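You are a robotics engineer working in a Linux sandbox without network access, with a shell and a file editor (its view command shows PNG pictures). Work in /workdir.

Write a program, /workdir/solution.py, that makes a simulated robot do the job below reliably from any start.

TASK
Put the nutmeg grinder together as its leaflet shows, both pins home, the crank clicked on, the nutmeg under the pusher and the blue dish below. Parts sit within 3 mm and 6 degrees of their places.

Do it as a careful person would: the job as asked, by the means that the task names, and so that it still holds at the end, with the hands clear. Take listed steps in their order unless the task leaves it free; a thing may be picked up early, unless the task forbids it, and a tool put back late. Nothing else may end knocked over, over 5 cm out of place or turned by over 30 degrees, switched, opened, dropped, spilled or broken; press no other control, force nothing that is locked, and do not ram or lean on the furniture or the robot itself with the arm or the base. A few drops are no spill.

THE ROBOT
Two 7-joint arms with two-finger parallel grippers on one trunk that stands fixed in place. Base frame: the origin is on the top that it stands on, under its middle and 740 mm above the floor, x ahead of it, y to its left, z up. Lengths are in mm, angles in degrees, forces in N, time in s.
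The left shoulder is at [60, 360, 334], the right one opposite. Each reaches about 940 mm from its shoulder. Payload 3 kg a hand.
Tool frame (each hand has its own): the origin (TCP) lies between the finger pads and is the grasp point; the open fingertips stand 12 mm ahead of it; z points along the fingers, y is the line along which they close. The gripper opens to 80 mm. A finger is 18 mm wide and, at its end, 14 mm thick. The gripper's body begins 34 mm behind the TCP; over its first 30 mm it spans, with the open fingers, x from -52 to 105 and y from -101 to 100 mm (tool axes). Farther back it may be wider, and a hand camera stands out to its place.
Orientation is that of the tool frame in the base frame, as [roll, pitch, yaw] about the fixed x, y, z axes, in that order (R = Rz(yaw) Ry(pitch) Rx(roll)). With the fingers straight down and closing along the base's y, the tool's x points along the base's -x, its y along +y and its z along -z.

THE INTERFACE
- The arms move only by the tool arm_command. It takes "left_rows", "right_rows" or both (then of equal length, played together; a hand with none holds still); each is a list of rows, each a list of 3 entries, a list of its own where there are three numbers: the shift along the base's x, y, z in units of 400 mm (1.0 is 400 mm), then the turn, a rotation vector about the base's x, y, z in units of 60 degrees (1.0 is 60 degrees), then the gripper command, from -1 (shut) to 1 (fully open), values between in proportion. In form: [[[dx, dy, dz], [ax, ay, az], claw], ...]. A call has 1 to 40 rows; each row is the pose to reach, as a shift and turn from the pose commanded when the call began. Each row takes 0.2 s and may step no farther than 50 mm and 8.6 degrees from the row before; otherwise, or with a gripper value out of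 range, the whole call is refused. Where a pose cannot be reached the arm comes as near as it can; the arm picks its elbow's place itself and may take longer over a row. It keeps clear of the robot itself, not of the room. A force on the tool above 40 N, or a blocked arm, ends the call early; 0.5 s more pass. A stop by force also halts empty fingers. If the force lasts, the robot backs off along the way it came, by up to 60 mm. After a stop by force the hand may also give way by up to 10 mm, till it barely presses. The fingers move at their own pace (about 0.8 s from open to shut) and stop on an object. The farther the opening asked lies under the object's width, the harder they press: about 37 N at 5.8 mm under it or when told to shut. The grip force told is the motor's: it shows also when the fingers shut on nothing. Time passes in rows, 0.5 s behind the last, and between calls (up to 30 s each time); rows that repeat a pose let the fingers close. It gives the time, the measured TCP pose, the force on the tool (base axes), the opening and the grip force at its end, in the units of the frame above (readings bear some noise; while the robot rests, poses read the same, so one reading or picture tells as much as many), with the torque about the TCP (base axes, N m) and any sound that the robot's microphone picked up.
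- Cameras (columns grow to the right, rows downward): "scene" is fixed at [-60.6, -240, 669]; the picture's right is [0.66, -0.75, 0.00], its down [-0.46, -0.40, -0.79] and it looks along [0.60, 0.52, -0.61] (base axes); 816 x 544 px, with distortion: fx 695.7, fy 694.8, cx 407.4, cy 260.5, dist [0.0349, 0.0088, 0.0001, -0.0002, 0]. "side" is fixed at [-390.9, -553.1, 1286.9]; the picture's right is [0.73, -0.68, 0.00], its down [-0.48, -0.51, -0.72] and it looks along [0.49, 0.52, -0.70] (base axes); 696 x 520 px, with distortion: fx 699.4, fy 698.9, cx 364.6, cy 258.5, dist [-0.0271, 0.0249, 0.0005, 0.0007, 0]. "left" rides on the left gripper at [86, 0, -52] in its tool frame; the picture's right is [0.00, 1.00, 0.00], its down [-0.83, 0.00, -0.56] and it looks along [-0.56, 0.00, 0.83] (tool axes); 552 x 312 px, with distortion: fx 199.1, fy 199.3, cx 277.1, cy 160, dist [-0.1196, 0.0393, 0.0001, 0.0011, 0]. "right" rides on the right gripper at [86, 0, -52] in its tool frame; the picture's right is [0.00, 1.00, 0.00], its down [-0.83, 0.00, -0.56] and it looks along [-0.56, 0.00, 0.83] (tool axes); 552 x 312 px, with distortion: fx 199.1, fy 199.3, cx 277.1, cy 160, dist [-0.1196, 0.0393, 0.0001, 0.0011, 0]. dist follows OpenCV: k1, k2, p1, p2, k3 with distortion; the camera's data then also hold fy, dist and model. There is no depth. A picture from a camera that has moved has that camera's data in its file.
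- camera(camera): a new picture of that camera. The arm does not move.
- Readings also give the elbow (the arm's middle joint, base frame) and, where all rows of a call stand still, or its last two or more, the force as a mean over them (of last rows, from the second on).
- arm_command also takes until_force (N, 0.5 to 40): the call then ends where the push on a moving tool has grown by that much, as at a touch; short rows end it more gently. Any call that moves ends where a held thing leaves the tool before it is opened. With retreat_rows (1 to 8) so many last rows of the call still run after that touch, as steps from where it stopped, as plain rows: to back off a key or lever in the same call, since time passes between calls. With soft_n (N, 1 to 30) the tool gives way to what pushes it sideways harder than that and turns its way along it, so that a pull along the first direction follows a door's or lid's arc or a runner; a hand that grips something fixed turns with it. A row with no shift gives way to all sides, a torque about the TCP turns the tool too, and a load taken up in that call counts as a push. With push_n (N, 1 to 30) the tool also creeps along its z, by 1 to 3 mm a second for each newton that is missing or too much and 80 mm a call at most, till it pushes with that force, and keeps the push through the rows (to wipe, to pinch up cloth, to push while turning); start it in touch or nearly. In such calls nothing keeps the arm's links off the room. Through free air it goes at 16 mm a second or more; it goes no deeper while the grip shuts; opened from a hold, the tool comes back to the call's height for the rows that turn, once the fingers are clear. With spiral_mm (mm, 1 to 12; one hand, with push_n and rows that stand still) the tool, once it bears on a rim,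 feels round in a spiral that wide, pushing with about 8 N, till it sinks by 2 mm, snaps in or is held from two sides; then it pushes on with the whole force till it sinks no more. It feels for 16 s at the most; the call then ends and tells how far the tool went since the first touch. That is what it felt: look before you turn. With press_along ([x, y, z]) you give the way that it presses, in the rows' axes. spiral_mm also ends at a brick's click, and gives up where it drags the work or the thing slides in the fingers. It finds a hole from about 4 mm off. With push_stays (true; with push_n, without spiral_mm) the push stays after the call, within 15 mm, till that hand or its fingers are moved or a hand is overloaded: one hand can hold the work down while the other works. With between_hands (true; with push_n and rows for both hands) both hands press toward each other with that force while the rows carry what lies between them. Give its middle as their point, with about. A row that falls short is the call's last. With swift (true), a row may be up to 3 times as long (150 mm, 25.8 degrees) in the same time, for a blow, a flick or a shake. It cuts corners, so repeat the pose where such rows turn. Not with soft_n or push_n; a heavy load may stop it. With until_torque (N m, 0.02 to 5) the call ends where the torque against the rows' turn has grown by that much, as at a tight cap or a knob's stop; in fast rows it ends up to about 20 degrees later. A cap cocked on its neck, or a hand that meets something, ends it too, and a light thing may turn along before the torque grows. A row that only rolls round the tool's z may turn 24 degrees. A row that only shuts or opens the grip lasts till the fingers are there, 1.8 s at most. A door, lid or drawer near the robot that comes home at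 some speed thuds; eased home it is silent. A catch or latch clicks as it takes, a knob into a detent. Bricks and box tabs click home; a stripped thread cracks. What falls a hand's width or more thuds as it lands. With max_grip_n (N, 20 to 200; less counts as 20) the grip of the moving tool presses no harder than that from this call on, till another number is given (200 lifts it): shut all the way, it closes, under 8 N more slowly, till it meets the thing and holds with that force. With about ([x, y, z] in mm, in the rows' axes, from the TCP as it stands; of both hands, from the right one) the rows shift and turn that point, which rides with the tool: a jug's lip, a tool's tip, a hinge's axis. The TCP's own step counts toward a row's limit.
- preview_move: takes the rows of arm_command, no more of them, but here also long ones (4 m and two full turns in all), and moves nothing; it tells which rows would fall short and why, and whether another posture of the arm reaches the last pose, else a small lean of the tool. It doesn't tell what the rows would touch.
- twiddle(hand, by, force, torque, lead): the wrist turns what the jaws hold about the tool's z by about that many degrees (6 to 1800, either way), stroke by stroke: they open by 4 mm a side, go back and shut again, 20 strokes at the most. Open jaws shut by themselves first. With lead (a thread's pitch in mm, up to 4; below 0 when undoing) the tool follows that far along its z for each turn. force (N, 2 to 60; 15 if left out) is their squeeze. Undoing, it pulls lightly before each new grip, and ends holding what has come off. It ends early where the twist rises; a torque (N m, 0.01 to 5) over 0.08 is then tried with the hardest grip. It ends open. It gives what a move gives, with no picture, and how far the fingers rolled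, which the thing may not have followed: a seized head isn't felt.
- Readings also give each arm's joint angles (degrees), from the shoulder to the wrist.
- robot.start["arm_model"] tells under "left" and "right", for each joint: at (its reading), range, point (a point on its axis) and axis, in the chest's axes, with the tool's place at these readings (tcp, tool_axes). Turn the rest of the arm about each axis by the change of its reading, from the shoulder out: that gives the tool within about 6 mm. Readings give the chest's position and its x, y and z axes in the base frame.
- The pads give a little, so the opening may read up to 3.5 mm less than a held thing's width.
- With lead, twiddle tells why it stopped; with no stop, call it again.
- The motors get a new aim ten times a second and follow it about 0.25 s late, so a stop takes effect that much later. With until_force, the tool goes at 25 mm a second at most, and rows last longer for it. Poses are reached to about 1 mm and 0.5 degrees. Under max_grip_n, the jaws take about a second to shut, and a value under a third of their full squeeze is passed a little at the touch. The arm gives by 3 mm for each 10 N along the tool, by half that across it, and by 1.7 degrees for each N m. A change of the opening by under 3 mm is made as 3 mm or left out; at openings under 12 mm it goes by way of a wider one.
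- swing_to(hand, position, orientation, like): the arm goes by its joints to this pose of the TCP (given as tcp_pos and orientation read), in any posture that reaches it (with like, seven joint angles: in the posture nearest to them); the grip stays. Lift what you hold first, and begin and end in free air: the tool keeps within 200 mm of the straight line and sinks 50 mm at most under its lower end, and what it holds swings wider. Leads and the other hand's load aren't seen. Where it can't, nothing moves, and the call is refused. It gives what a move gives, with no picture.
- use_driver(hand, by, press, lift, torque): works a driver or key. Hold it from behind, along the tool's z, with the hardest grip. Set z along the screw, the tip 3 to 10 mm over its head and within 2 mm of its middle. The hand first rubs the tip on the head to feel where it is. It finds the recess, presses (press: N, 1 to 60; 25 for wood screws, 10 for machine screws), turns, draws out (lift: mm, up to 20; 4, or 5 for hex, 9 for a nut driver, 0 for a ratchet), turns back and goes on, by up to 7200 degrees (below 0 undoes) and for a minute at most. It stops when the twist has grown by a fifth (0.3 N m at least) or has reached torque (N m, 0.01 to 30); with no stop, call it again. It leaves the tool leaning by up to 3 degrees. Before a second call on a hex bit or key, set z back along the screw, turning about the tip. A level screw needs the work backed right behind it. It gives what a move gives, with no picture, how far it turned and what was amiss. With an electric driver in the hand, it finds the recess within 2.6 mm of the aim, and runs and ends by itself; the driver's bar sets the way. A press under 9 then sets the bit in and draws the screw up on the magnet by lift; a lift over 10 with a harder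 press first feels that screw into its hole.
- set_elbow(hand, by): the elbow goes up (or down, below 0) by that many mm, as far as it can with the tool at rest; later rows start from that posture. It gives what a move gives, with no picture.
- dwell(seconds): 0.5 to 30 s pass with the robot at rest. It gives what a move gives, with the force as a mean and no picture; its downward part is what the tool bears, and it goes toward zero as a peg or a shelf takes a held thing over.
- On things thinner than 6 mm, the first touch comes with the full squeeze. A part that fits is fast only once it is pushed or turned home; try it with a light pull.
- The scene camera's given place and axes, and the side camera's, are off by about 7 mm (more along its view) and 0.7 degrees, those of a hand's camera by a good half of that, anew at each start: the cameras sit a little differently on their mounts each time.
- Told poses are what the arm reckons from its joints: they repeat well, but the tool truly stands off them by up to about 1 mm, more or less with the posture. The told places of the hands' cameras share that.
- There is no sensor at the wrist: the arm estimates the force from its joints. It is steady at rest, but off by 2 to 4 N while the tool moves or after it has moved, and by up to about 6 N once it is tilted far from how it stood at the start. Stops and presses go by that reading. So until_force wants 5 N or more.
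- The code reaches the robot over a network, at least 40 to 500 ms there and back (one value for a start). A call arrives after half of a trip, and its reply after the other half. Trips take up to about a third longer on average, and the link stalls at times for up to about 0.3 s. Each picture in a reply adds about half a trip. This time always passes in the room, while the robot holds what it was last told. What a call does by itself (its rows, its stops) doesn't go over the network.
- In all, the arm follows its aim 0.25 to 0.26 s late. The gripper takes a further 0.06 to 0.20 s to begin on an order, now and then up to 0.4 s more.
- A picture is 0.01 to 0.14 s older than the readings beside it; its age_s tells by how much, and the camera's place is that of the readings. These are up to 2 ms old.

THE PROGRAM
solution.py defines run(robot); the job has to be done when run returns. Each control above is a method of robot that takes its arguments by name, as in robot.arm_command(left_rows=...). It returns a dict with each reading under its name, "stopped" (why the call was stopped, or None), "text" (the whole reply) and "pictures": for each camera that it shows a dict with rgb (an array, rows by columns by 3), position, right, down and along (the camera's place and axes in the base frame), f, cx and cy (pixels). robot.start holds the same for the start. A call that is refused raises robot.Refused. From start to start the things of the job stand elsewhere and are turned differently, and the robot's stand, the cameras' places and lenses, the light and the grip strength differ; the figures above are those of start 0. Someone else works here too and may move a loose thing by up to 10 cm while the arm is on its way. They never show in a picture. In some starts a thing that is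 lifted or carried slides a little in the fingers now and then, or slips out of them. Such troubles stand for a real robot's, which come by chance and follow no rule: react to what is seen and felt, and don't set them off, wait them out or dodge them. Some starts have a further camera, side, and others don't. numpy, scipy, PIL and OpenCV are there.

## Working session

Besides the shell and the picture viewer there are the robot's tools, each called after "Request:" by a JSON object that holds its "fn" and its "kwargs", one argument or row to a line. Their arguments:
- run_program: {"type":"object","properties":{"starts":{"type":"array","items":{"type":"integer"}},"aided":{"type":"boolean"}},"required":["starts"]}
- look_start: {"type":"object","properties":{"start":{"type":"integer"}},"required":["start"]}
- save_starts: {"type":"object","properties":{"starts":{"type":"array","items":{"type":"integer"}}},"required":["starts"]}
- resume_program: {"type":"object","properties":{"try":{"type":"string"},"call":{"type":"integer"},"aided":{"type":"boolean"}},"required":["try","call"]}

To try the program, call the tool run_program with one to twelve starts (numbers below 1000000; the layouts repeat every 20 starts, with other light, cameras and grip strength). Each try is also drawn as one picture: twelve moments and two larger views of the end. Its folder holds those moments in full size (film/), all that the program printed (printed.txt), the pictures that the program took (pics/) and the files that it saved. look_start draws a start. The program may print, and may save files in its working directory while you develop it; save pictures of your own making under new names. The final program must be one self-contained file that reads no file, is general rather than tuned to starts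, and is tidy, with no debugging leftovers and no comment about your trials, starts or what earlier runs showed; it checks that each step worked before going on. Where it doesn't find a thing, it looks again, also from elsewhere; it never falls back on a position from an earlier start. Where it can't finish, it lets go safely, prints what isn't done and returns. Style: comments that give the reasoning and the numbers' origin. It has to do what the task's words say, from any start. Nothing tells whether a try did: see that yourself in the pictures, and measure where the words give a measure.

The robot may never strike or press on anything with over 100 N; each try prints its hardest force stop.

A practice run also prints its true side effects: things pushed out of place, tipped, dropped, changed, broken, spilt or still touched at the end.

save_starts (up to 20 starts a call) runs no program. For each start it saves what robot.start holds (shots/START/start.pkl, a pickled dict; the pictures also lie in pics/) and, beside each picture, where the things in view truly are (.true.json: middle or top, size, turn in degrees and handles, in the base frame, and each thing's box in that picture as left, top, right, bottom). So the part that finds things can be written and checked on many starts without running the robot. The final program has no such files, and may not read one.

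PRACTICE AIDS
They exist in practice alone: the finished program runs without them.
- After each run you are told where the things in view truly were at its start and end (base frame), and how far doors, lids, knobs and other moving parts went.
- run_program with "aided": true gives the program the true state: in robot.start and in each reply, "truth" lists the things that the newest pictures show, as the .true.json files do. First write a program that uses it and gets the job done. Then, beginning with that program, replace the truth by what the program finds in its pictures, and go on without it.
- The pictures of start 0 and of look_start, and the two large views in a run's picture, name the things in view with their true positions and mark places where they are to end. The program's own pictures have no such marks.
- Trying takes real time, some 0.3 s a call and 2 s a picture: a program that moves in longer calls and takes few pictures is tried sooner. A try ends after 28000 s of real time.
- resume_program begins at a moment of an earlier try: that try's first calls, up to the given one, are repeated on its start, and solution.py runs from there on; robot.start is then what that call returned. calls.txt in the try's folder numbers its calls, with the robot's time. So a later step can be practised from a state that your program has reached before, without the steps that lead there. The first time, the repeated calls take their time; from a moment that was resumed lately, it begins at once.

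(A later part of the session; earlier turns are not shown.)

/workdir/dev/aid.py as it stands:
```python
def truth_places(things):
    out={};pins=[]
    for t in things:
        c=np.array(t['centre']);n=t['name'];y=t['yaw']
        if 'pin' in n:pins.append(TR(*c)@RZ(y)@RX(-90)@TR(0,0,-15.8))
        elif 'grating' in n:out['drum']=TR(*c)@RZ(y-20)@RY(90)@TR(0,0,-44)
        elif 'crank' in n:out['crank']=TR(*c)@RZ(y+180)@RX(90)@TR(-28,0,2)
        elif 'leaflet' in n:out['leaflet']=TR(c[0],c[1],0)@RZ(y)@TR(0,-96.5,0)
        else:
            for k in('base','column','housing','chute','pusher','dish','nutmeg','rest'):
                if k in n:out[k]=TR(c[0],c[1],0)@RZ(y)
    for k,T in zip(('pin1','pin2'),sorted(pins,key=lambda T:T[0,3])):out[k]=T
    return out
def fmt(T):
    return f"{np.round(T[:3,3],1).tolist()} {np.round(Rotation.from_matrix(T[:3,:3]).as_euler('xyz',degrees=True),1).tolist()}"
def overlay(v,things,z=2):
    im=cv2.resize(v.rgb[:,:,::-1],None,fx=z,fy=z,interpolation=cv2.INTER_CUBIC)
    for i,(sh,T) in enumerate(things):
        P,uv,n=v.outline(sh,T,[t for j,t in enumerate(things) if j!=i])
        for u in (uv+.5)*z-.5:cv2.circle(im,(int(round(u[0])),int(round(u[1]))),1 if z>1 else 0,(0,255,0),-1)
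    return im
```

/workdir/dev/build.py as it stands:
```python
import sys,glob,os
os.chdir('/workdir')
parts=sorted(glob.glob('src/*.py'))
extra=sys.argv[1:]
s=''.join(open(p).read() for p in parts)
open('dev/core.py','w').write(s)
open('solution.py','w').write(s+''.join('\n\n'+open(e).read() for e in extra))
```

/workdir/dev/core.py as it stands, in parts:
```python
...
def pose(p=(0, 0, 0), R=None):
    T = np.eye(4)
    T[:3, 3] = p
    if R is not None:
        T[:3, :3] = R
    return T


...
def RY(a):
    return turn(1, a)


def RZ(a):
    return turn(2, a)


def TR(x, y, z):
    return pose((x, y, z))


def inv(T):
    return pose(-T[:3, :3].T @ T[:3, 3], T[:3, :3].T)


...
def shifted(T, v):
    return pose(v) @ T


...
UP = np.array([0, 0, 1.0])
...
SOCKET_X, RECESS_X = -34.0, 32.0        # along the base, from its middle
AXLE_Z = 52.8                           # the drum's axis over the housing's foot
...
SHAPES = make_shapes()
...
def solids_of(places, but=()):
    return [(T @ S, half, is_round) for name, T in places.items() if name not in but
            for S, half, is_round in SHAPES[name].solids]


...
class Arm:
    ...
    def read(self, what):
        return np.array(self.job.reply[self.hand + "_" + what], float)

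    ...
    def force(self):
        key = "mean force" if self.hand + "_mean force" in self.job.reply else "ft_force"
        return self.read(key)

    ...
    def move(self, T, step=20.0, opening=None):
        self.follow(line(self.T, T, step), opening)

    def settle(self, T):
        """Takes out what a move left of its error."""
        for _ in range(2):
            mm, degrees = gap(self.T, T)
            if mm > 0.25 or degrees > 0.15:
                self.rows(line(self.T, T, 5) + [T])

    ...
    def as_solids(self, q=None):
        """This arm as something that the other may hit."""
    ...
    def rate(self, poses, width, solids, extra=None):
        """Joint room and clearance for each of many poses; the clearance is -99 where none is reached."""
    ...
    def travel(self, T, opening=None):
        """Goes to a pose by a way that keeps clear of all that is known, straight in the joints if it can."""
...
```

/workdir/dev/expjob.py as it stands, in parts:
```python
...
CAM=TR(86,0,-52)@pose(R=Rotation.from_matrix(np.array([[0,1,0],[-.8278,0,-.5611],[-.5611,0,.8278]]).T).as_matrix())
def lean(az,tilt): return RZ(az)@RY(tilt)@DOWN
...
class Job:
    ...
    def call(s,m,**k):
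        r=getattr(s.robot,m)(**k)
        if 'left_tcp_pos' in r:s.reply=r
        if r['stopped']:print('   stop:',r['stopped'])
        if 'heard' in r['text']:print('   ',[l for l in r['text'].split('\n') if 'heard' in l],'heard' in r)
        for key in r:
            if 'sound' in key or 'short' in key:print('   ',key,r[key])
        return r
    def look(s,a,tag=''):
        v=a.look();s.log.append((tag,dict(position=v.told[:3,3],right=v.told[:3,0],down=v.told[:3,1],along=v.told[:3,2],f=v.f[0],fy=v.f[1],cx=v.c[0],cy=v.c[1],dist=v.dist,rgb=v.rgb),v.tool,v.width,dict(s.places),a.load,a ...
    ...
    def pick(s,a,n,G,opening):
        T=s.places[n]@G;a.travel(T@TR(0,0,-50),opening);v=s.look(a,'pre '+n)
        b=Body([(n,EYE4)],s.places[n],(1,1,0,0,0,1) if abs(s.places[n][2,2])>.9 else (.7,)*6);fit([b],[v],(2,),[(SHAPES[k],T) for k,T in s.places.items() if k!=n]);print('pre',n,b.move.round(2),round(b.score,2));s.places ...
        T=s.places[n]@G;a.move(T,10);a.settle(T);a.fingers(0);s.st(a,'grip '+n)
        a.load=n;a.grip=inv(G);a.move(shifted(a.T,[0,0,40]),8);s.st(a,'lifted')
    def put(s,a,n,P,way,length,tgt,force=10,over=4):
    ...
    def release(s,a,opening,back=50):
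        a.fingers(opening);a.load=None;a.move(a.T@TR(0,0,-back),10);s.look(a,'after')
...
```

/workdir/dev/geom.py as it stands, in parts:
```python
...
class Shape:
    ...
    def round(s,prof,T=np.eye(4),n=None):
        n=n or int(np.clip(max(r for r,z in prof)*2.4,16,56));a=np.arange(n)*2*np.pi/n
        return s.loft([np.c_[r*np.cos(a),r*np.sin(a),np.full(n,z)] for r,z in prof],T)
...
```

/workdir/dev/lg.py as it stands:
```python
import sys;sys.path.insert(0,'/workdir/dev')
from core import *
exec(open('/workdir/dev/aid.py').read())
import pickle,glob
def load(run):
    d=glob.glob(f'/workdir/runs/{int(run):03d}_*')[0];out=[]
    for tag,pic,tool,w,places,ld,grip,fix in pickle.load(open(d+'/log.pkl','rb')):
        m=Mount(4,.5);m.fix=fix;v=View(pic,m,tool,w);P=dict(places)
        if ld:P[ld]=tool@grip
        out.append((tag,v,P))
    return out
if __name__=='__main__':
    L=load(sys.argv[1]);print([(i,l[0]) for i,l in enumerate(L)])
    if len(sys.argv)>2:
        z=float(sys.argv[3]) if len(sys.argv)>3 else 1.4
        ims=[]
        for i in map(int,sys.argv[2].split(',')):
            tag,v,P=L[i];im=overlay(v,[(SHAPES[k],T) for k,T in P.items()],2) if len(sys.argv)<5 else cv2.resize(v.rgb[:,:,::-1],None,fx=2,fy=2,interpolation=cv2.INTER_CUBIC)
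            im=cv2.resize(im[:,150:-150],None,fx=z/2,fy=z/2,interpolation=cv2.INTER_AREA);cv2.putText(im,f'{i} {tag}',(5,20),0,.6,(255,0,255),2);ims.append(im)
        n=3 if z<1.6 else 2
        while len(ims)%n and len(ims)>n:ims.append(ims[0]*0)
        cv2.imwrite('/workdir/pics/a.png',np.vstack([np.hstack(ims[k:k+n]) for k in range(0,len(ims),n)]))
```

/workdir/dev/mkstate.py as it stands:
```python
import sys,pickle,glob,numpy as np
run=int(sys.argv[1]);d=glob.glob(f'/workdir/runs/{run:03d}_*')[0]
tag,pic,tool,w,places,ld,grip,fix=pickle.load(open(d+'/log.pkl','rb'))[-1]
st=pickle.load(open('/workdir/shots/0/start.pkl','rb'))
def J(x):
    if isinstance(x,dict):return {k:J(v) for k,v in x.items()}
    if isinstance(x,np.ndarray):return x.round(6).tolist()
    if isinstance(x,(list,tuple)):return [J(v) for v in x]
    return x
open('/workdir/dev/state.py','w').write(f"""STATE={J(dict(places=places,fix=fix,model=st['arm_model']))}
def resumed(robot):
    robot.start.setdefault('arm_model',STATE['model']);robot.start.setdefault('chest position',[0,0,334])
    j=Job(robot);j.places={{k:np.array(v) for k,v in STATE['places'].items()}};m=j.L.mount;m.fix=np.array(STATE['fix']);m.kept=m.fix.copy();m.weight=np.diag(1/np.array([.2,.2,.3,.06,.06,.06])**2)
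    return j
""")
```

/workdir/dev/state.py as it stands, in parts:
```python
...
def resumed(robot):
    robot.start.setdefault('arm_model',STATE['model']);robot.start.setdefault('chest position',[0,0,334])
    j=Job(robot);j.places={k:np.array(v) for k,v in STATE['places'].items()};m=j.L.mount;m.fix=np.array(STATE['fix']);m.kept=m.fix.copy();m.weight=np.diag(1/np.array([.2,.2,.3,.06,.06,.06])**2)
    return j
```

View /workdir/pics/a.png

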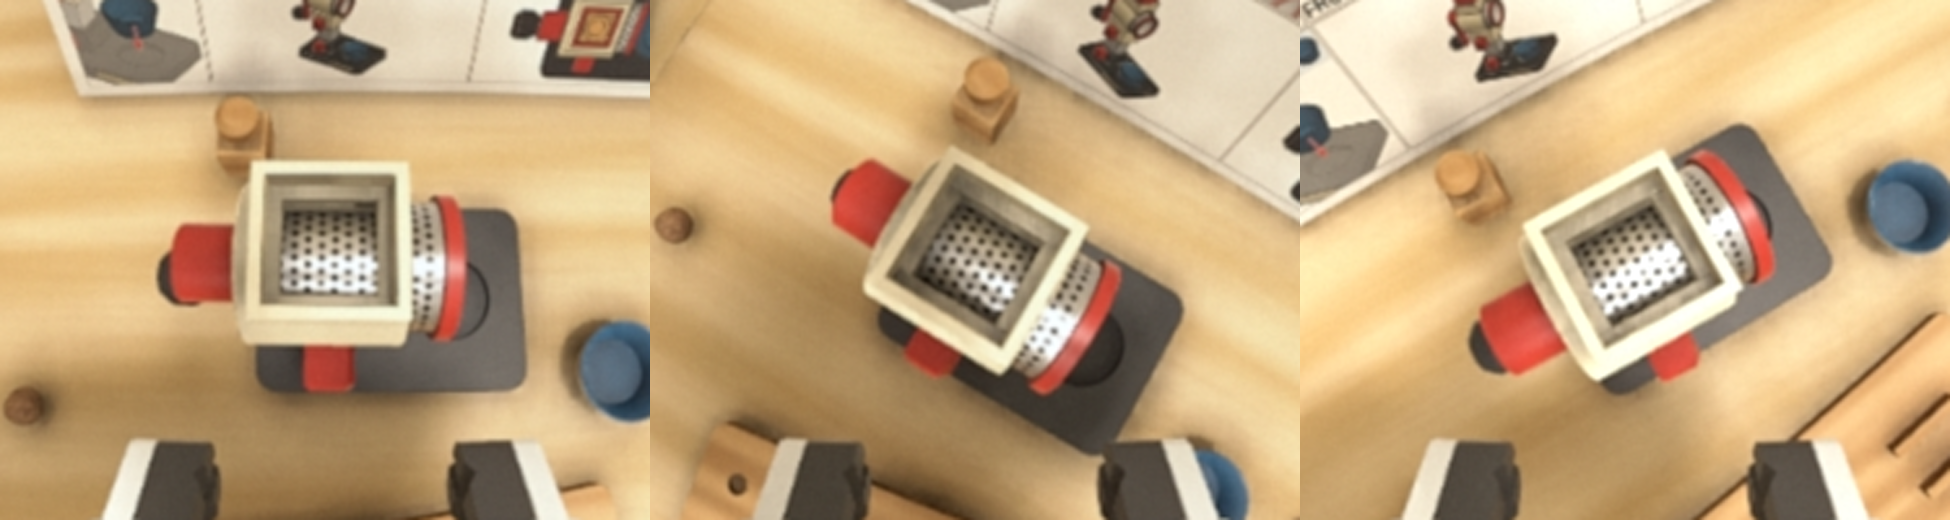

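```bash
cd /workdir; python3 dev/mkstate.py 15
cat > dev/exp3.py <<'E'
def tr(j,names):
    for t in j.reply.get('truth',[]):
        if any(n in t['name'] for n in names) and 'rest' not in t['name']:print('    T',t['name'],np.round(t['centre'],1),t['yaw'],t['size'])
def run(robot):
    j=resumed(robot);L=j.L;R=j.R;P=j.places
    try:
        def col():return P['base']@TR(SOCKET_X,0,0)
        P['crank']=col()@TR(-51.8,0,72.5+AXLE_Z)@RY(90);P['drum']=col()@TR(41,0,72.5+AXLE_Z)@RZ(180)@RY(90)
        tower=['base','column','housing','drum','pin1','pin2']
        def sq(z,ts=(0,15,30)):return [TR(0,0,z)@lean(az,t) for az in(0,90,180,270) for t in ts]
        def sym(n,G,P0):
            return [P0@RZ(a) for a in (0,90,180,270)][int(np.argmax([(P0@RZ(a)@G)[:3,0]@[-1,0,0] for a in (0,90,180,270)]))]
        def nat(n,z,t=15):
            Gs=sq(z,(t,));return Gs[int(np.argmax([(P[n]@G)[:3,0]@[-1,0,0] for G in Gs]))]
        G=nat('chute',32);j.pick(L,'chute',G,60);j.put(L,'chute',sym('chute',G,col()@TR(0,0,153.5)),-UP,12,tower);j.release(L,60);tr(j,['chute','housing'])
        P['nutmeg']=TR(*P['nutmeg'][:3,3]);G=TR(0,0,17)@lean(-20,30);j.pick(L,'nutmeg',G,50);j.put(L,'nutmeg',col()@TR(0,0,195.5+1.5-1)@RZ(20),-UP,6,tower+['chute'],6,0);j.release(L,40);tr(j,['nutmeg','chute'])
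        P['nutmeg']=col()@TR(0,0,148)
        G=nat('pusher',41);j.pick(L,'pusher',G,55);j.put(L,'pusher',sym('pusher',G,col()@TR(0,0,171)),-UP,25,tower+['chute'],6,2);j.release(L,55);tr(j,['nutmeg','pusher'])
        P['dish']=TR(*P['dish'][:3,3]);G=TR(0,0,22)@lean(180,-25);j.pick(L,'dish',G,78);j.put(L,'dish',P['base']@TR(RECESS_X,0,12),-UP,6,tower,6,3);j.release(L,75);tr(j,['dish'])
        for az,t,d in((-90,45,200),(-90,75,220)):
            T=lean(az,t);T[:3,3]=col()[:3,3]+[0,0,130]-(T@CAM)[:3,2]*d-(T@CAM)[:3,3]
            try:L.travel(T);j.look(L,'see')
            except Trouble as e:print(e)
    finally:
        pickle.dump(j.log,open('log.pkl','wb'))
E
python3 dev/build.py dev/aid.py dev/expjob.py dev/state.py dev/exp3.py
```

```text
(no output)
```

Request:
{"fn": "resume_program", "kwargs": {
  "try": "015_start0",
  "call": 190,
  "aided": true
}}

```text
start 0: the program crashed; ended at 323 s after 42 calls; force stops 0; side effects: none; picture: runs/016_start0/film.png
truly, at the start (base frame, mm): iron grinder base middle [438.0, 352.0, 20.0], turned 0.0 degrees; square column middle [305.0, 348.0, 40.0], turned 3.0 degrees; lock pin middle [385.0, 148.0, 19.0], turned 11.0 degrees; grinder housing middle [184.0, 179.0, 47.0], turned -108.0 degrees; lock pin middle [434.0, 157.0, 19.0], turned 11.0 degrees; grating drum middle [505.0, 185.0, 39.0], turned -149.0 degrees; feed chute middle [656.0, 302.0, 21.0], turned 90.0 degrees; round nutmeg middle [228.0, 291.0, 11.0], turned 177.0 degrees; wooden pusher middle [355.0, 443.0, 30.0], turned 177.0 degrees; blue catch dish middle [568.0, 309.0, 12.0], turned -136.0 degrees; red grinder crank middle [265.0, 178.0, 14.0], turned -90.0 degrees; grinder leaflet middle [452.0, 581.0, 133.0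], turned 0.0 degrees; drum rest middle [446.0, 174.0, 11.0], turned 11.0 degrees
truly, at the end (base frame, mm): iron grinder base middle [438.0, 353.0, 20.0], turned 0.0 degrees; square column middle [404.0, 352.0, 56.0], turned 0.0 degrees; lock pin middle [404.0, 342.0, 29.0], turned -1.0 degrees; grinder housing middle [402.0, 352.0, 119.0], turned -1.0 degrees; lock pin middle [404.0, 342.0, 83.0], turned -1.0 degrees; grating drum middle [401.0, 352.0, 124.0], turned 89.0 degrees; feed chute middle [400.0, 352.0, 180.0], turned 89.0 degrees; round nutmeg middle [407.0, 356.0, 157.0], turned -158.0 degrees; wooden pusher middle [355.0, 443.0, 30.0], turned 177.0 degrees; blue catch dish middle [568.0, 309.0, 12.0], turned -136.0 degrees; red grinder crank middle [350.0, 355.0, 96.0], turned -90.0 degrees; grinder leaflet middle [452.0, 581.0, 133.0], turned 0.0 degrees; drum rest middle [444.0, 174.0, 11.0], turned 9.0 degrees
28  0.14 -0.04  0.49 -0.03] 0.6 target [-0.55 -0.94 -0.    0.   -0.    0.09] 0.34 [-0.14  0.07 -0.04 -0.01 -0.    0.01]
before [404.0, 351.9, 200.8] [-180.0, -14.3, -179.9] F [-0.9 -0.7 -1.1] w 35.4 q [ -3. -15.   4. 154.   2.  55.   0.]
   stop: stopped in row 4 (left hand): the force on the tool changed by as much as was asked; the commanded pose now lies on the row's line, as far along as the tool got
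pushed [404.7, 351.8, 197.4] [-179.9, -13.7, -180.0] F [-0.3 -0.5  1.3] w 35.4 q [ -3. -15.   4. 155.   2.  54.  -0.]
  off [ 1.38 -0.03 11.82]
    T grinder housing [402. 352. 119.] -1.0 [54.0, 56.0, 93.0]
    T feed chute [400. 352. 180.] 89.0 [36.0, 36.0, 42.0]
pre nutmeg [-0.39  0.67 -0.   -0.   -0.   -0.  ] 0.49
grip nutmeg [227.6, 291.9, 17.0] [-179.5, -30.1, 160.0] F [-0.6 -2.1 -0. ] w 20.0 q [  6.  12.  12. 171.  -6.  28.   5.]
lifted [227.2, 292.1, 57.1] [-179.5, -30.1, 159.9] F [-0.8 -2.  -0.9] w 20.0 q [  6.  -1.  16. 174.   2.  37.  -1.]
put nutmeg held [-0.25 -0.09 -0.33  0.01 -0.04  0.  ] 0.47 target [-0.2   0.45  0.    0.    0.   -0.15] 0.41 [ 0.03 -0.02  0.06  0.   -0.01 -0.  ]
before [403.0, 353.3, 223.1] [179.6, -30.0, -179.9] F [ 0.4 -1.5  0.3] w 20.0 q [  1.  -8.  -0. 142.   0.  75.   1.]
   stop: stopped in row 4 (left hand): the force on the tool changed by as much as was asked; the commanded pose now lies on the row's line, as far along as the tool got
pushed [403.6, 353.1, 220.4] [179.6, -30.0, -179.9] F [-0.6 -0.4  2.9] w 20.0 q [  1.  -7.  -0. 142.   0.  75.   1.]
  off [0.67 0.49 7.56]
    T feed chute [400. 352. 180.] 89.0 [36.0, 36.0, 42.0]
    T round nutmeg [407. 356. 157.] -158.0 [22.0, 22.0, 22.0]
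Traceback (most recent call last):
  File "solution.py", line 865, in run
    G=nat('pusher',41);j.pick(L,'pusher',G,55);j.put(L,'pusher',sym('pusher',G,col()@TR(0,0,171)),-UP,25,tower+['chute'],6,2);j.release(L,55);tr(j,['nutmeg','pusher'])
                       ~~~~~~^^^^^^^^^^^^^^^^^
  File "solution.py", line 819, in pick
    T=s.places[n]@G;a.travel(T@TR(0,0,-50),opening);v=s.look(a,'pre '+n)
                    ~~~~~~~~^^^^^^^^^^^^^^^^^^^^^^^
  File "solution.py", line 714, in travel
    raise Trouble(f"something is in the way of the {self.hand} arm")
<run_path>.Trouble: something is in the way of the left arm
```

```bash
cd /workdir; head -5 runs/016_start0/printed.txt; python3 dev/lg.py 16 0,1,2,3,5,7 1.5
```

```text
pre chute [0.25 0.03 0.   0.   0.   0.14] 0.73
grip chute [655.9, 302.4, 32.8] [179.9, -14.9, 179.1] F [-0.5 -1.6 -1.2] w 35.4 q [  1.  42.   5. 102.  -3.  52.   6.]
lifted [655.6, 302.4, 72.0] [-179.7, -15.2, 179.0] F [ 0.3 -1.6 -1.6] w 35.4 q [  1.  37.   5. 103.  -2.  55.   5.]
put chute held [ 0.22  0.28  0.14 -0.04  0.49 -0.03] 0.6 target [-0.55 -0.94 -0.    0.   -0.    0.09] 0.34 [-0.14  0.07 -0.04 -0.01 -0.    0.01]
before [404.0, 351.9, 200.8] [-180.0, -14.3, -179.9] F [-0.9 -0.7 -1.1] w 35.4 q [ -3. -15.   4. 154.   2.  55.   0.]
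[(0, 'pre chute'), (1, 'put chute'), (2, 'in chute'), (3, 'after'), (4, 'pre nutmeg'), (5, 'put nutmeg'), (6, 'in nutmeg'), (7, 'after')]
```

View /workdir/pics/a.png

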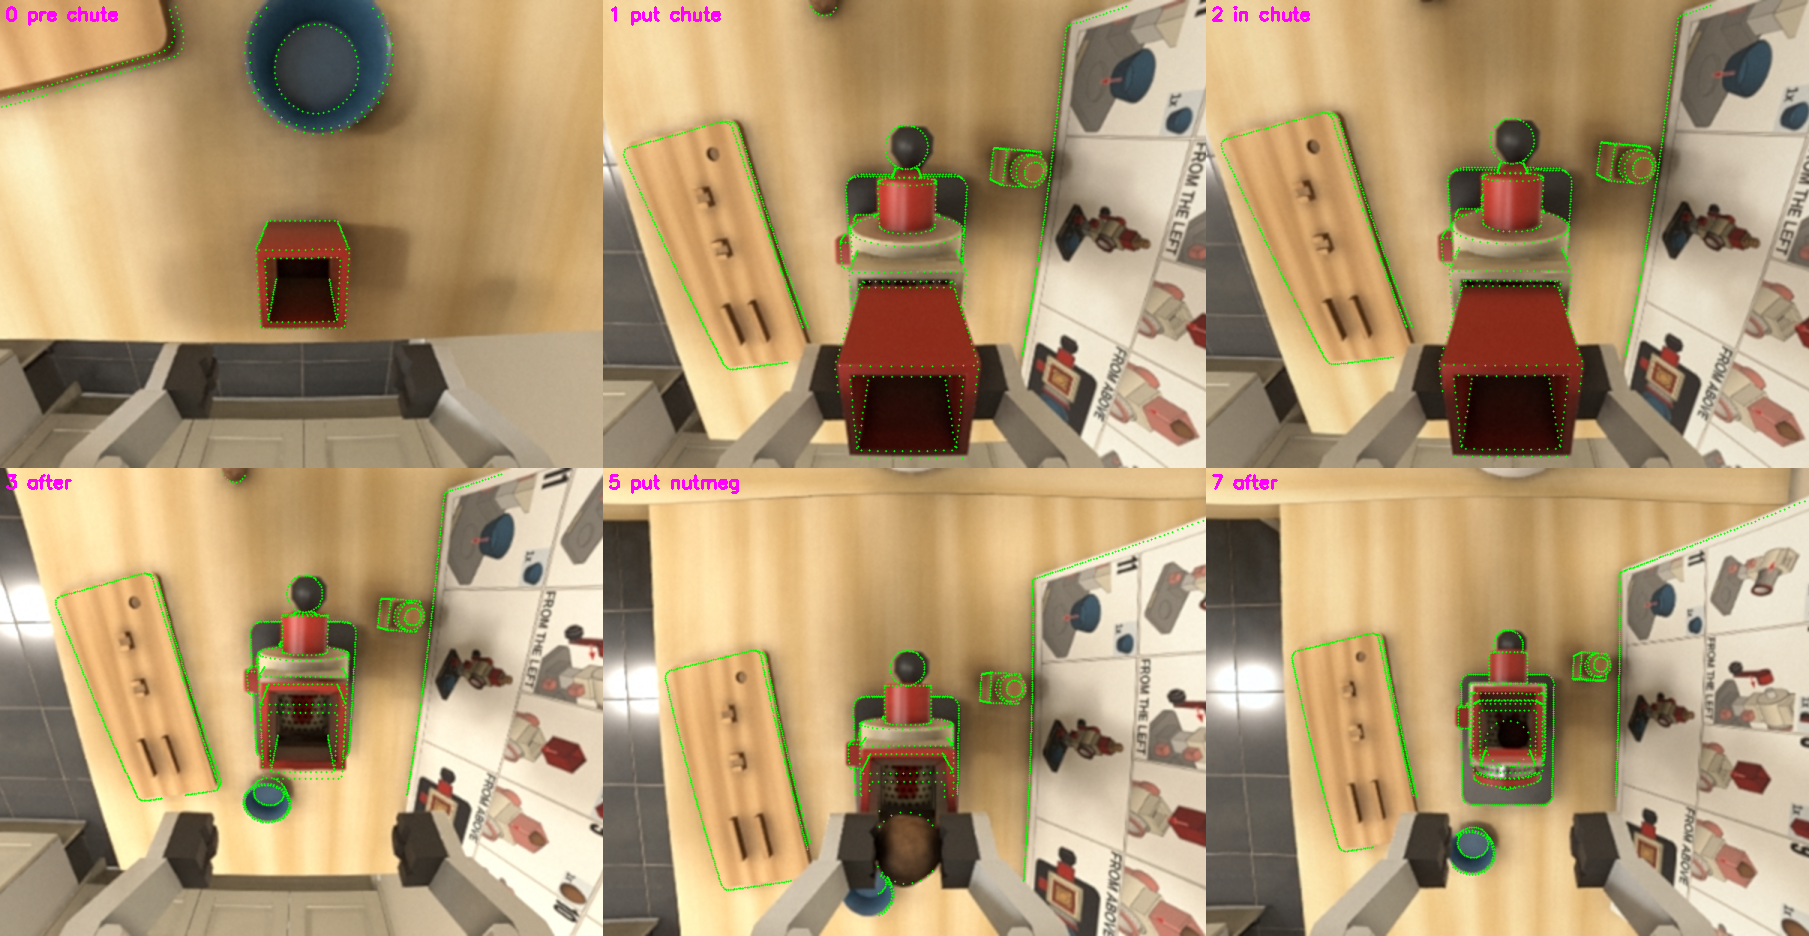

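```bash
cd /workdir; python3 - <<'E'
import json
for t in json.load(open('shots/0/pics/000_scene.true.json'))['things'] if isinstance(json.load(open('shots/0/pics/000_scene.true.json')),dict) else json.load(open('shots/0/pics/000_scene.true.json')):print(t)
E
cat > dev/exp3.py <<'E'
def tr(j,names):
    for t in j.reply.get('truth',[]):
        if any(n in t['name'] for n in names) and 'rest' not in t['name']:print('    T',t['name'],np.round(t['centre'],1),t['yaw'],t['size'])
def run(robot):
    j=resumed(robot);L=j.L;R=j.R;P=j.places
    try:
        def col():return P['base']@TR(SOCKET_X,0,0)
        P['crank']=col()@TR(-51.8,0,72.5+AXLE_Z)@RY(90);P['drum']=col()@TR(41,0,72.5+AXLE_Z)@RZ(180)@RY(90)
        def see():
            T=lean(180,-20);T[:3,3]=col()[:3,3]+[0,-24,50]-(T@CAM)[:3,2]*180-(T@CAM)[:3,3]
            L.travel(T,0);j.look(L,'see');tr(j,['pin','base'])
        see()
        ay=col()[:3,1]
        for z,t in((29,35),(83,55)):
            T=col()@TR(0,-22-19.5,z+2)@lean(-90,-t)@RZ(180)@RZ(180)
            T=col()@TR(0,-22-19.5,z)@lean(-90,-t)
            if T[:3,2]@ay<0:T=col()@TR(0,-22-19.5,z)@lean(-90,t)
            c=np.array([9*np.sign(T[:3,0]@ay),0,12]);T=T@TR(*-c)
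            L.travel(shifted(T,-ay*25+UP*10),0);L.move(shifted(T,-ay*10),5);L.settle(shifted(T,-ay*10))
            for k in range(18):
                L.robot.arm_command;j.call('arm_command',left_rows=[[(ay*1/400).tolist(),[0,0,0],-1]]*3)
                print(k,((L.T[:3,3]-T[:3,3])@ay).round(1),(L.force()@ay).round(1))
                if L.force()@ay<-12:break
            j.look(L,'push');tr(j,['pin','base','housing'])
            L.move(shifted(T,-ay*25),5)
        see()
    finally:
        pickle.dump(j.log,open('log.pkl','wb'))
E
python3 dev/build.py dev/aid.py dev/expjob.py dev/state.py dev/exp3.py
```

```text
{'name': 'iron grinder base', 'centre': [438.0, 352.0, 20.0], 'size': [150.0, 104.0, 39.0], 'yaw': 0.0, 'tilt': 0, 'foot_top_z': [0.0, 39.0], 'box': [273, 262, 392, 348]}
{'name': 'square column', 'centre': [305.0, 348.0, 40.0], 'size': [30.0, 30.0, 80.0], 'yaw': 3.0, 'tilt': 0, 'foot_top_z': [0.0, 80.0], 'box': [239, 302, 280, 369]}
{'name': 'lock pin', 'centre': [385.0, 148.0, 19.0], 'size': [18.0, 18.0, 71.0], 'yaw': 11.0, 'tilt': 90, 'foot_top_z': [10.0, 28.0], 'box': [392, 376, 446, 409]}
{'name': 'grinder housing', 'centre': [184.0, 179.0, 47.0], 'size': [54.0, 56.0, 93.0], 'yaw': -108.0, 'tilt': 0, 'foot_top_z': [0.0, 93.0], 'box': [236, 414, 306, 517]}
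{'name': 'lock pin', 'centre': [434.0, 157.0, 19.0], 'size': [18.0, 18.0, 71.0], 'yaw': 11.0, 'tilt': 90, 'foot_top_z': [10.0, 28.0], 'box': [412, 352, 465, 382]}
{'name': 'grating drum', 'centre': [505.0, 185.0, 39.0], 'size': [51.0, 51.0, 88.0], 'yaw': -149.0, 'tilt': 90, 'foot_top_z': [13.0, 64.0], 'box': [433, 281, 486, 338]}
{'name': 'feed chute', 'centre': [656.0, 302.0, 21.0], 'size': [36.0, 36.0, 42.0], 'yaw': 90.0, 'tilt': 0, 'foot_top_z': [0.0, 42.0], 'box': [439, 222, 472, 262]}
{'name': 'round nutmeg', 'centre': [228.0, 291.0, 11.0], 'size': [22.0, 22.0, 22.0], 'yaw': 177.0, 'tilt': 0, 'foot_top_z': [0.0, 22.0], 'box': [235, 399, 253, 418]}
{'name': 'wooden pusher', 'centre': [355.0, 443.0, 30.0], 'size': [28.0, 28.0, 60.0], 'yaw': 177.0, 'tilt': 0, 'foot_top_z': [0.0, 60.0], 'box': [232, 272, 263, 313]}
{'name': 'blue catch dish', 'centre': [568.0, 309.0, 12.0], 'size': [56.0, 56.0, 24.0], 'yaw': -136.0, 'tilt': 0, 'foot_top_z': [0.0, 24.0], 'box': [396, 253, 434, 285]}
{'name': 'red grinder crank', 'centre': [265.0, 178.0, 14.0], 'size': [84.0, 28.0, 48.0], 'yaw': -90.0, 'tilt': 90, 'foot_top_z': [0.0, 28.0], 'box': [293, 415, 370, 460]}
{'name': 'grinder leaflet', 'centre': [452.0, 581.0, 133.0], 'size': [420.0, 193.0, 265.0], 'yaw': 0.0, 'tilt': 0, 'foot_top_z': [0.0, 265.0], 'box': [48, 36, 375, 335]}
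{'name': 'drum rest', 'centre': [446.0, 174.0, 11.0], 'size': [250.0, 110.0, 21.0], 'yaw': 11.0, 'tilt': 0, 'foot_top_z': [0.0, 21.0], 'box': [347, 292, 508, 445]}
```

Request:
{"fn": "resume_program", "kwargs": {
  "try": "015_start0",
  "call": 190,
  "aided": true
}}

```text
start 0: the program crashed; ended at 265 s after 0 calls; force stops 0; side effects: none; picture: runs/017_start0/film.png
truly, at the start (base frame, mm): iron grinder base middle [438.0, 352.0, 20.0], turned 0.0 degrees; square column middle [305.0, 348.0, 40.0], turned 3.0 degrees; lock pin middle [385.0, 148.0, 19.0], turned 11.0 degrees; grinder housing middle [184.0, 179.0, 47.0], turned -108.0 degrees; lock pin middle [434.0, 157.0, 19.0], turned 11.0 degrees; grating drum middle [505.0, 185.0, 39.0], turned -149.0 degrees; feed chute middle [656.0, 302.0, 21.0], turned 90.0 degrees; round nutmeg middle [228.0, 291.0, 11.0], turned 177.0 degrees; wooden pusher middle [355.0, 443.0, 30.0], turned 177.0 degrees; blue catch dish middle [568.0, 309.0, 12.0], turned -136.0 degrees; red grinder crank middle [265.0, 178.0, 14.0], turned -90.0 degrees; grinder leaflet middle [452.0, 581.0, 133.0], turned 0.0 degrees; drum rest middle [446.0, 174.0, 11.0], turned 11.0 degrees
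truly, at the end (base frame, mm): iron grinder base middle [438.0, 353.0, 20.0], turned 0.0 degrees; square column middle [404.0, 352.0, 56.0], turned 0.0 degrees; lock pin middle [404.0, 342.0, 29.0], turned -1.0 degrees; grinder housing middle [402.0, 352.0, 119.0], turned -1.0 degrees; lock pin middle [404.0, 342.0, 83.0], turned -1.0 degrees; grating drum middle [401.0, 352.0, 124.0], turned 89.0 degrees; feed chute middle [656.0, 302.0, 21.0], turned 90.0 degrees; round nutmeg middle [228.0, 291.0, 11.0], turned 177.0 degrees; wooden pusher middle [355.0, 443.0, 30.0], turned 177.0 degrees; blue catch dish middle [568.0, 309.0, 12.0], turned -136.0 degrees; red grinder crank middle [350.0, 355.0, 96.0], turned -92.0 degrees; drum rest middle [444.0, 174.0, 11.0], turned 9.0 degrees; grinder leaflet middle [452.0, 581.0, 133.0], turned 0.0 degrees
Traceback (most recent call last):
  File "solution.py", line 859, in run
    see()
    ~~~^^
  File "solution.py", line 858, in see
    L.travel(T,0);j.look(L,'see');tr(j,['pin','base'])
    ~~~~~~~~^^^^^
  File "solution.py", line 714, in travel
    raise Trouble(f"something is in the way of the {self.hand} arm")
<run_path>.Trouble: something is in the way of the left arm
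```

```bash
cd /workdir; cat >> dev/expjob.py <<'E'
def view_pose(j,a,point,dirs,dists=(160,190,220),w=0):
    Ts=[];cost=[]
    for k,(az,el) in enumerate(dirs):
        for d in dists:
            for roll in range(0,360,30):
                C=pose(point)@RZ(az)@RY(90+el)@RZ(roll)@TR(0,0,-d);Ts.append(C@inv(CAM));cost.append(k*10+d/20)
    Ts=np.array(Ts);room,air=a.rate(Ts,w,solids_of(j.places)+a.other.as_solids())
    sc=np.minimum(np.minimum(room,air),15)*10-np.array(cost);return Ts[sc.argmax()]
E
python3 - <<'E'
s=open('dev/exp3.py').read()
s=s.replace("T=lean(180,-20);T[:3,3]=col()[:3,3]+[0,-24,50]-(T@CAM)[:3,2]*180-(T@CAM)[:3,3]","T=view_pose(j,L,col()[:3,3]+[0,-24,50],[(175,30),(175,40),(170,50)])")
open('dev/exp3.py','w').write(s)
E
python3 dev/build.py dev/aid.py dev/expjob.py dev/state.py dev/exp3.py
```

```text
(no output)
```

Request:
{"fn": "resume_program", "kwargs": {
  "try": "015_start0",
  "call": 190,
  "aided": true
}}

```text
start 0: the program crashed; ended at 269 s after 2 calls; force stops 0; side effects: none; picture: runs/018_start0/film.png
truly, at the start (base frame, mm): iron grinder base middle [438.0, 352.0, 20.0], turned 0.0 degrees; square column middle [305.0, 348.0, 40.0], turned 3.0 degrees; lock pin middle [385.0, 148.0, 19.0], turned 11.0 degrees; grinder housing middle [184.0, 179.0, 47.0], turned -108.0 degrees; lock pin middle [434.0, 157.0, 19.0], turned 11.0 degrees; grating drum middle [505.0, 185.0, 39.0], turned -149.0 degrees; feed chute middle [656.0, 302.0, 21.0], turned 90.0 degrees; round nutmeg middle [228.0, 291.0, 11.0], turned 177.0 degrees; wooden pusher middle [355.0, 443.0, 30.0], turned 177.0 degrees; blue catch dish middle [568.0, 309.0, 12.0], turned -136.0 degrees; red grinder crank middle [265.0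, 178.0, 14.0], turned -90.0 degrees; grinder leaflet middle [452.0, 581.0, 133.0], turned 0.0 degrees; drum rest middle [446.0, 174.0, 11.0], turned 11.0 degrees
truly, at the end (base frame, mm): iron grinder base middle [438.0, 353.0, 20.0], turned 0.0 degrees; square column middle [404.0, 352.0, 56.0], turned 0.0 degrees; lock pin middle [404.0, 342.0, 29.0], turned -1.0 degrees; grinder housing middle [402.0, 352.0, 119.0], turned -1.0 degrees; lock pin middle [404.0, 342.0, 83.0], turned -1.0 degrees; grating drum middle [401.0, 352.0, 124.0], turned 89.0 degrees; feed chute middle [656.0, 302.0, 21.0], turned 90.0 degrees; round nutmeg middle [228.0, 291.0, 11.0], turned 177.0 degrees; wooden pusher middle [355.0, 443.0, 30.0], turned 177.0 degrees; blue catch dish middle [568.0, 309.0, 12.0], turned -136.0 degrees; red grinder crank middle [350.0, 355.0, 96.0], turned -92.0 degrees; drum rest middle [444.0, 174.0, 11.0], turned 9.0 degrees; grinder leaflet middle [452.0, 581.0, 133.0], turned 0.0 degrees
    T iron grinder base [438. 353.  20.] 0.0 [150.0, 104.0, 39.0]
    T lock pin [404. 342.  29.] -1.0 [18.0, 18.0, 71.0]
    T lock pin [404. 342.  83.] -1.0 [18.0, 18.0, 71.0]
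Traceback (most recent call last):
  File "solution.py", line 874, in run
    L.travel(shifted(T,-ay*25+UP*10),0);L.move(shifted(T,-ay*10),5);L.settle(shifted(T,-ay*10))
    ~~~~~~~~^^^^^^^^^^^^^^^^^^^^^^^^^^^
  File "solution.py", line 714, in travel
    raise Trouble(f"something is in the way of the {self.hand} arm")
<run_path>.Trouble: something is in the way of the left arm
```

```bash
cd /workdir; python3 - <<'E'
import sys;sys.path.insert(0,'dev')
from lg import *
L=load(18);t,v,P=L[0]
a=cv2.resize(v.rgb[:,:,::-1],None,fx=6,fy=6,interpolation=cv2.INTER_CUBIC);b=overlay(v,[(SHAPES[k],T) for k,T in P.items()],6)
s=np.s_[6*70:6*240,6*200:6*360]
cv2.imwrite('pics/a.png',np.hstack([a[s],b[s]]))
E
```

```text
(no output)
```

View /workdir/pics/a.png

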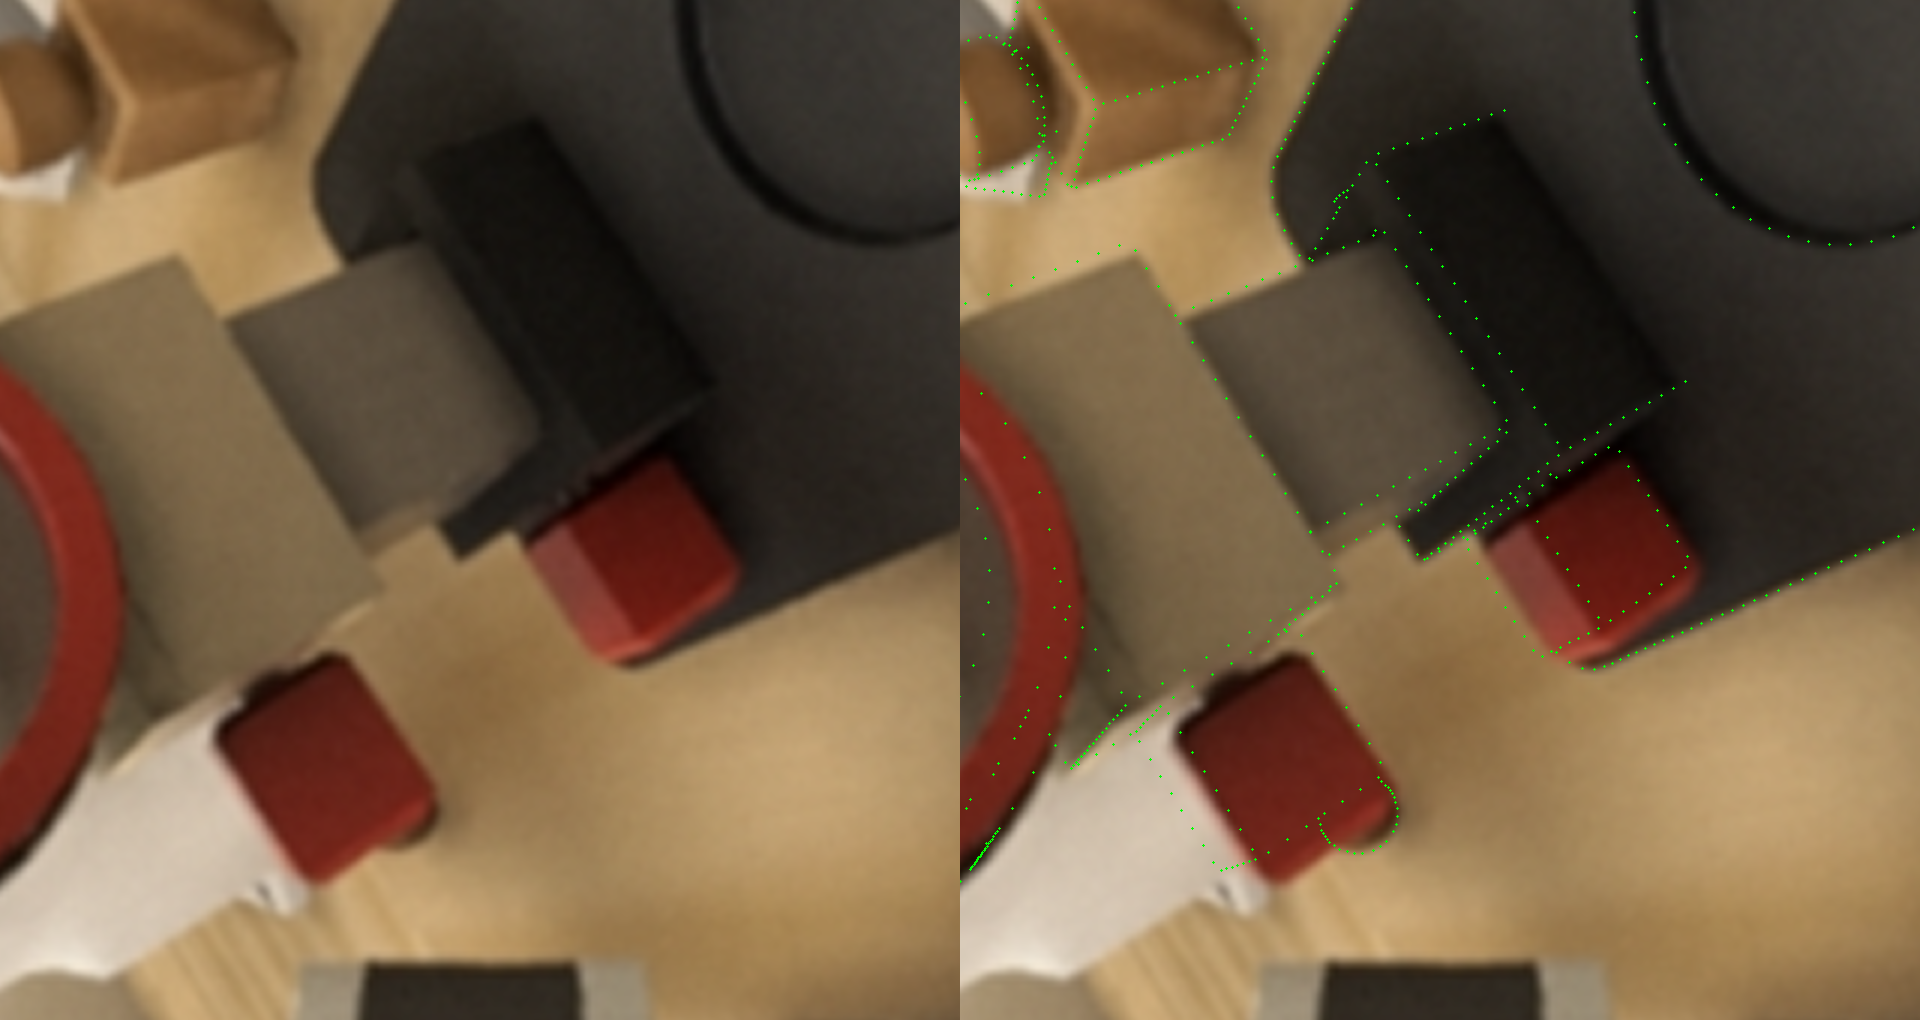

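```bash
cd /workdir; python3 - <<'E'
s=open('dev/exp3.py').read()
a=s.index("            T=col()@TR(0,-22-19.5,z+2)");b=s.index("            L.travel(shifted(T,-ay*25")
s=s[:a]+"""            cs=[(az,t) for az in(-120,-105,-90,-75,-60) for t in range(35,80,5)]
            Ts=np.array([col()@TR(0,-22-19.5,z)@lean(az,t)@TR(-9,0,-12) for az,t in cs]);S=solids_of(P,but=['pin1' if z<50 else 'pin2']);sc=np.full(len(cs),99.)
            for X in(Ts,pose(-ay*25+UP*10)@Ts):
                room,air=L.rate(X,0,S);sc=np.minimum(sc,np.minimum(room,air*3+8))
            sc-=np.array([abs(az+90)*.3 for az,t in cs]);print(cs[sc.argmax()],sc.max());T=Ts[sc.argmax()]
"""+s[b:]
s=s.replace("        see()\n        ay","        ay")
open('dev/exp3.py','w').write(s)
E
python3 dev/build.py dev/aid.py dev/expjob.py dev/state.py dev/exp3.py
```

```text
(no output)
```

Request:
{"fn": "resume_program", "kwargs": {
  "try": "015_start0",
  "call": 190,
  "aided": true
}}

```text
start 0: the program crashed; ended at 272 s after 7 calls; force stops 1, the hardest at 48 N; side effects: grater board is still touched; picture: runs/019_start0/film.png
truly, at the start (base frame, mm): iron grinder base middle [438.0, 352.0, 20.0], turned 0.0 degrees; square column middle [305.0, 348.0, 40.0], turned 3.0 degrees; lock pin middle [385.0, 148.0, 19.0], turned 11.0 degrees; grinder housing middle [184.0, 179.0, 47.0], turned -108.0 degrees; lock pin middle [434.0, 157.0, 19.0], turned 11.0 degrees; grating drum middle [505.0, 185.0, 39.0], turned -149.0 degrees; feed chute middle [656.0, 302.0, 21.0], turned 90.0 degrees; round nutmeg middle [228.0, 291.0, 11.0], turned 177.0 degrees; wooden pusher middle [355.0, 443.0, 30.0], turned 177.0 degrees; blue catch dish middle [568.0, 309.0, 12.0], turned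 -136.0 degrees; red grinder crank middle [265.0, 178.0, 14.0], turned -90.0 degrees; grinder leaflet middle [452.0, 581.0, 133.0], turned 0.0 degrees; drum rest middle [446.0, 174.0, 11.0], turned 11.0 degrees
truly, at the end (base frame, mm): iron grinder base middle [438.0, 353.0, 20.0], turned 0.0 degrees; square column middle [404.0, 352.0, 56.0], turned 0.0 degrees; lock pin middle [404.0, 342.0, 29.0], turned -1.0 degrees; grinder housing middle [402.0, 352.0, 119.0], turned -1.0 degrees; lock pin middle [404.0, 342.0, 83.0], turned -1.0 degrees; grating drum middle [401.0, 352.0, 124.0], turned 89.0 degrees; feed chute middle [656.0, 302.0, 21.0], turned 90.0 degrees; round nutmeg middle [228.0, 291.0, 11.0], turned 177.0 degrees; wooden pusher middle [355.0, 443.0, 30.0], turned 177.0 degrees; blue catch dish middle [568.0, 309.0, 12.0], turned -136.0 degrees; red grinder crank middle [350.0, 355.0, 96.0], turned -92.0 degrees; drum rest middle [443.0, 176.0, 11.0], turned 9.0 degrees; grinder leaflet middle [452.0, 581.0, 133.0], turned 0.0 degrees
(-90, 60) 0.5034358227266367
0 -11.9 -12.1
    T iron grinder base [438. 353.  20.] 0.0 [150.0, 104.0, 39.0]
    T lock pin [404. 342.  29.] -1.0 [18.0, 18.0, 71.0]
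    T grinder housing [402. 352. 119.] -1.0 [54.0, 56.0, 93.0]
    T lock pin [404. 342.  83.] -1.0 [18.0, 18.0, 71.0]
   stop: stopped in row 3 (left hand): the force on the tool passed its limit at 48 N (the readings are from after the stop); the commanded pose is now the measured one
Traceback (most recent call last):
  File "solution.py", line 880, in run
    L.move(shifted(T,-ay*25),5)
    ~~~~~~^^^^^^^^^^^^^^^^^^^^^
  File "solution.py", line 633, in move
    self.follow(line(self.T, T, step), opening)
    ~~~~~~~~~~~^^^^^^^^^^^^^^^^^^^^^^^^^^^^^^^^
  File "solution.py", line 629, in follow
    raise Trouble(f"the {self.hand} arm did not get where it was sent ({reply['stopped']})")
<run_path>.Trouble: the left arm did not get where it was sent (stopped in row 3 (left hand): the force on the tool passed its limit at 48 N (the readings are from after the stop); the commanded pose is now the measured one)
```

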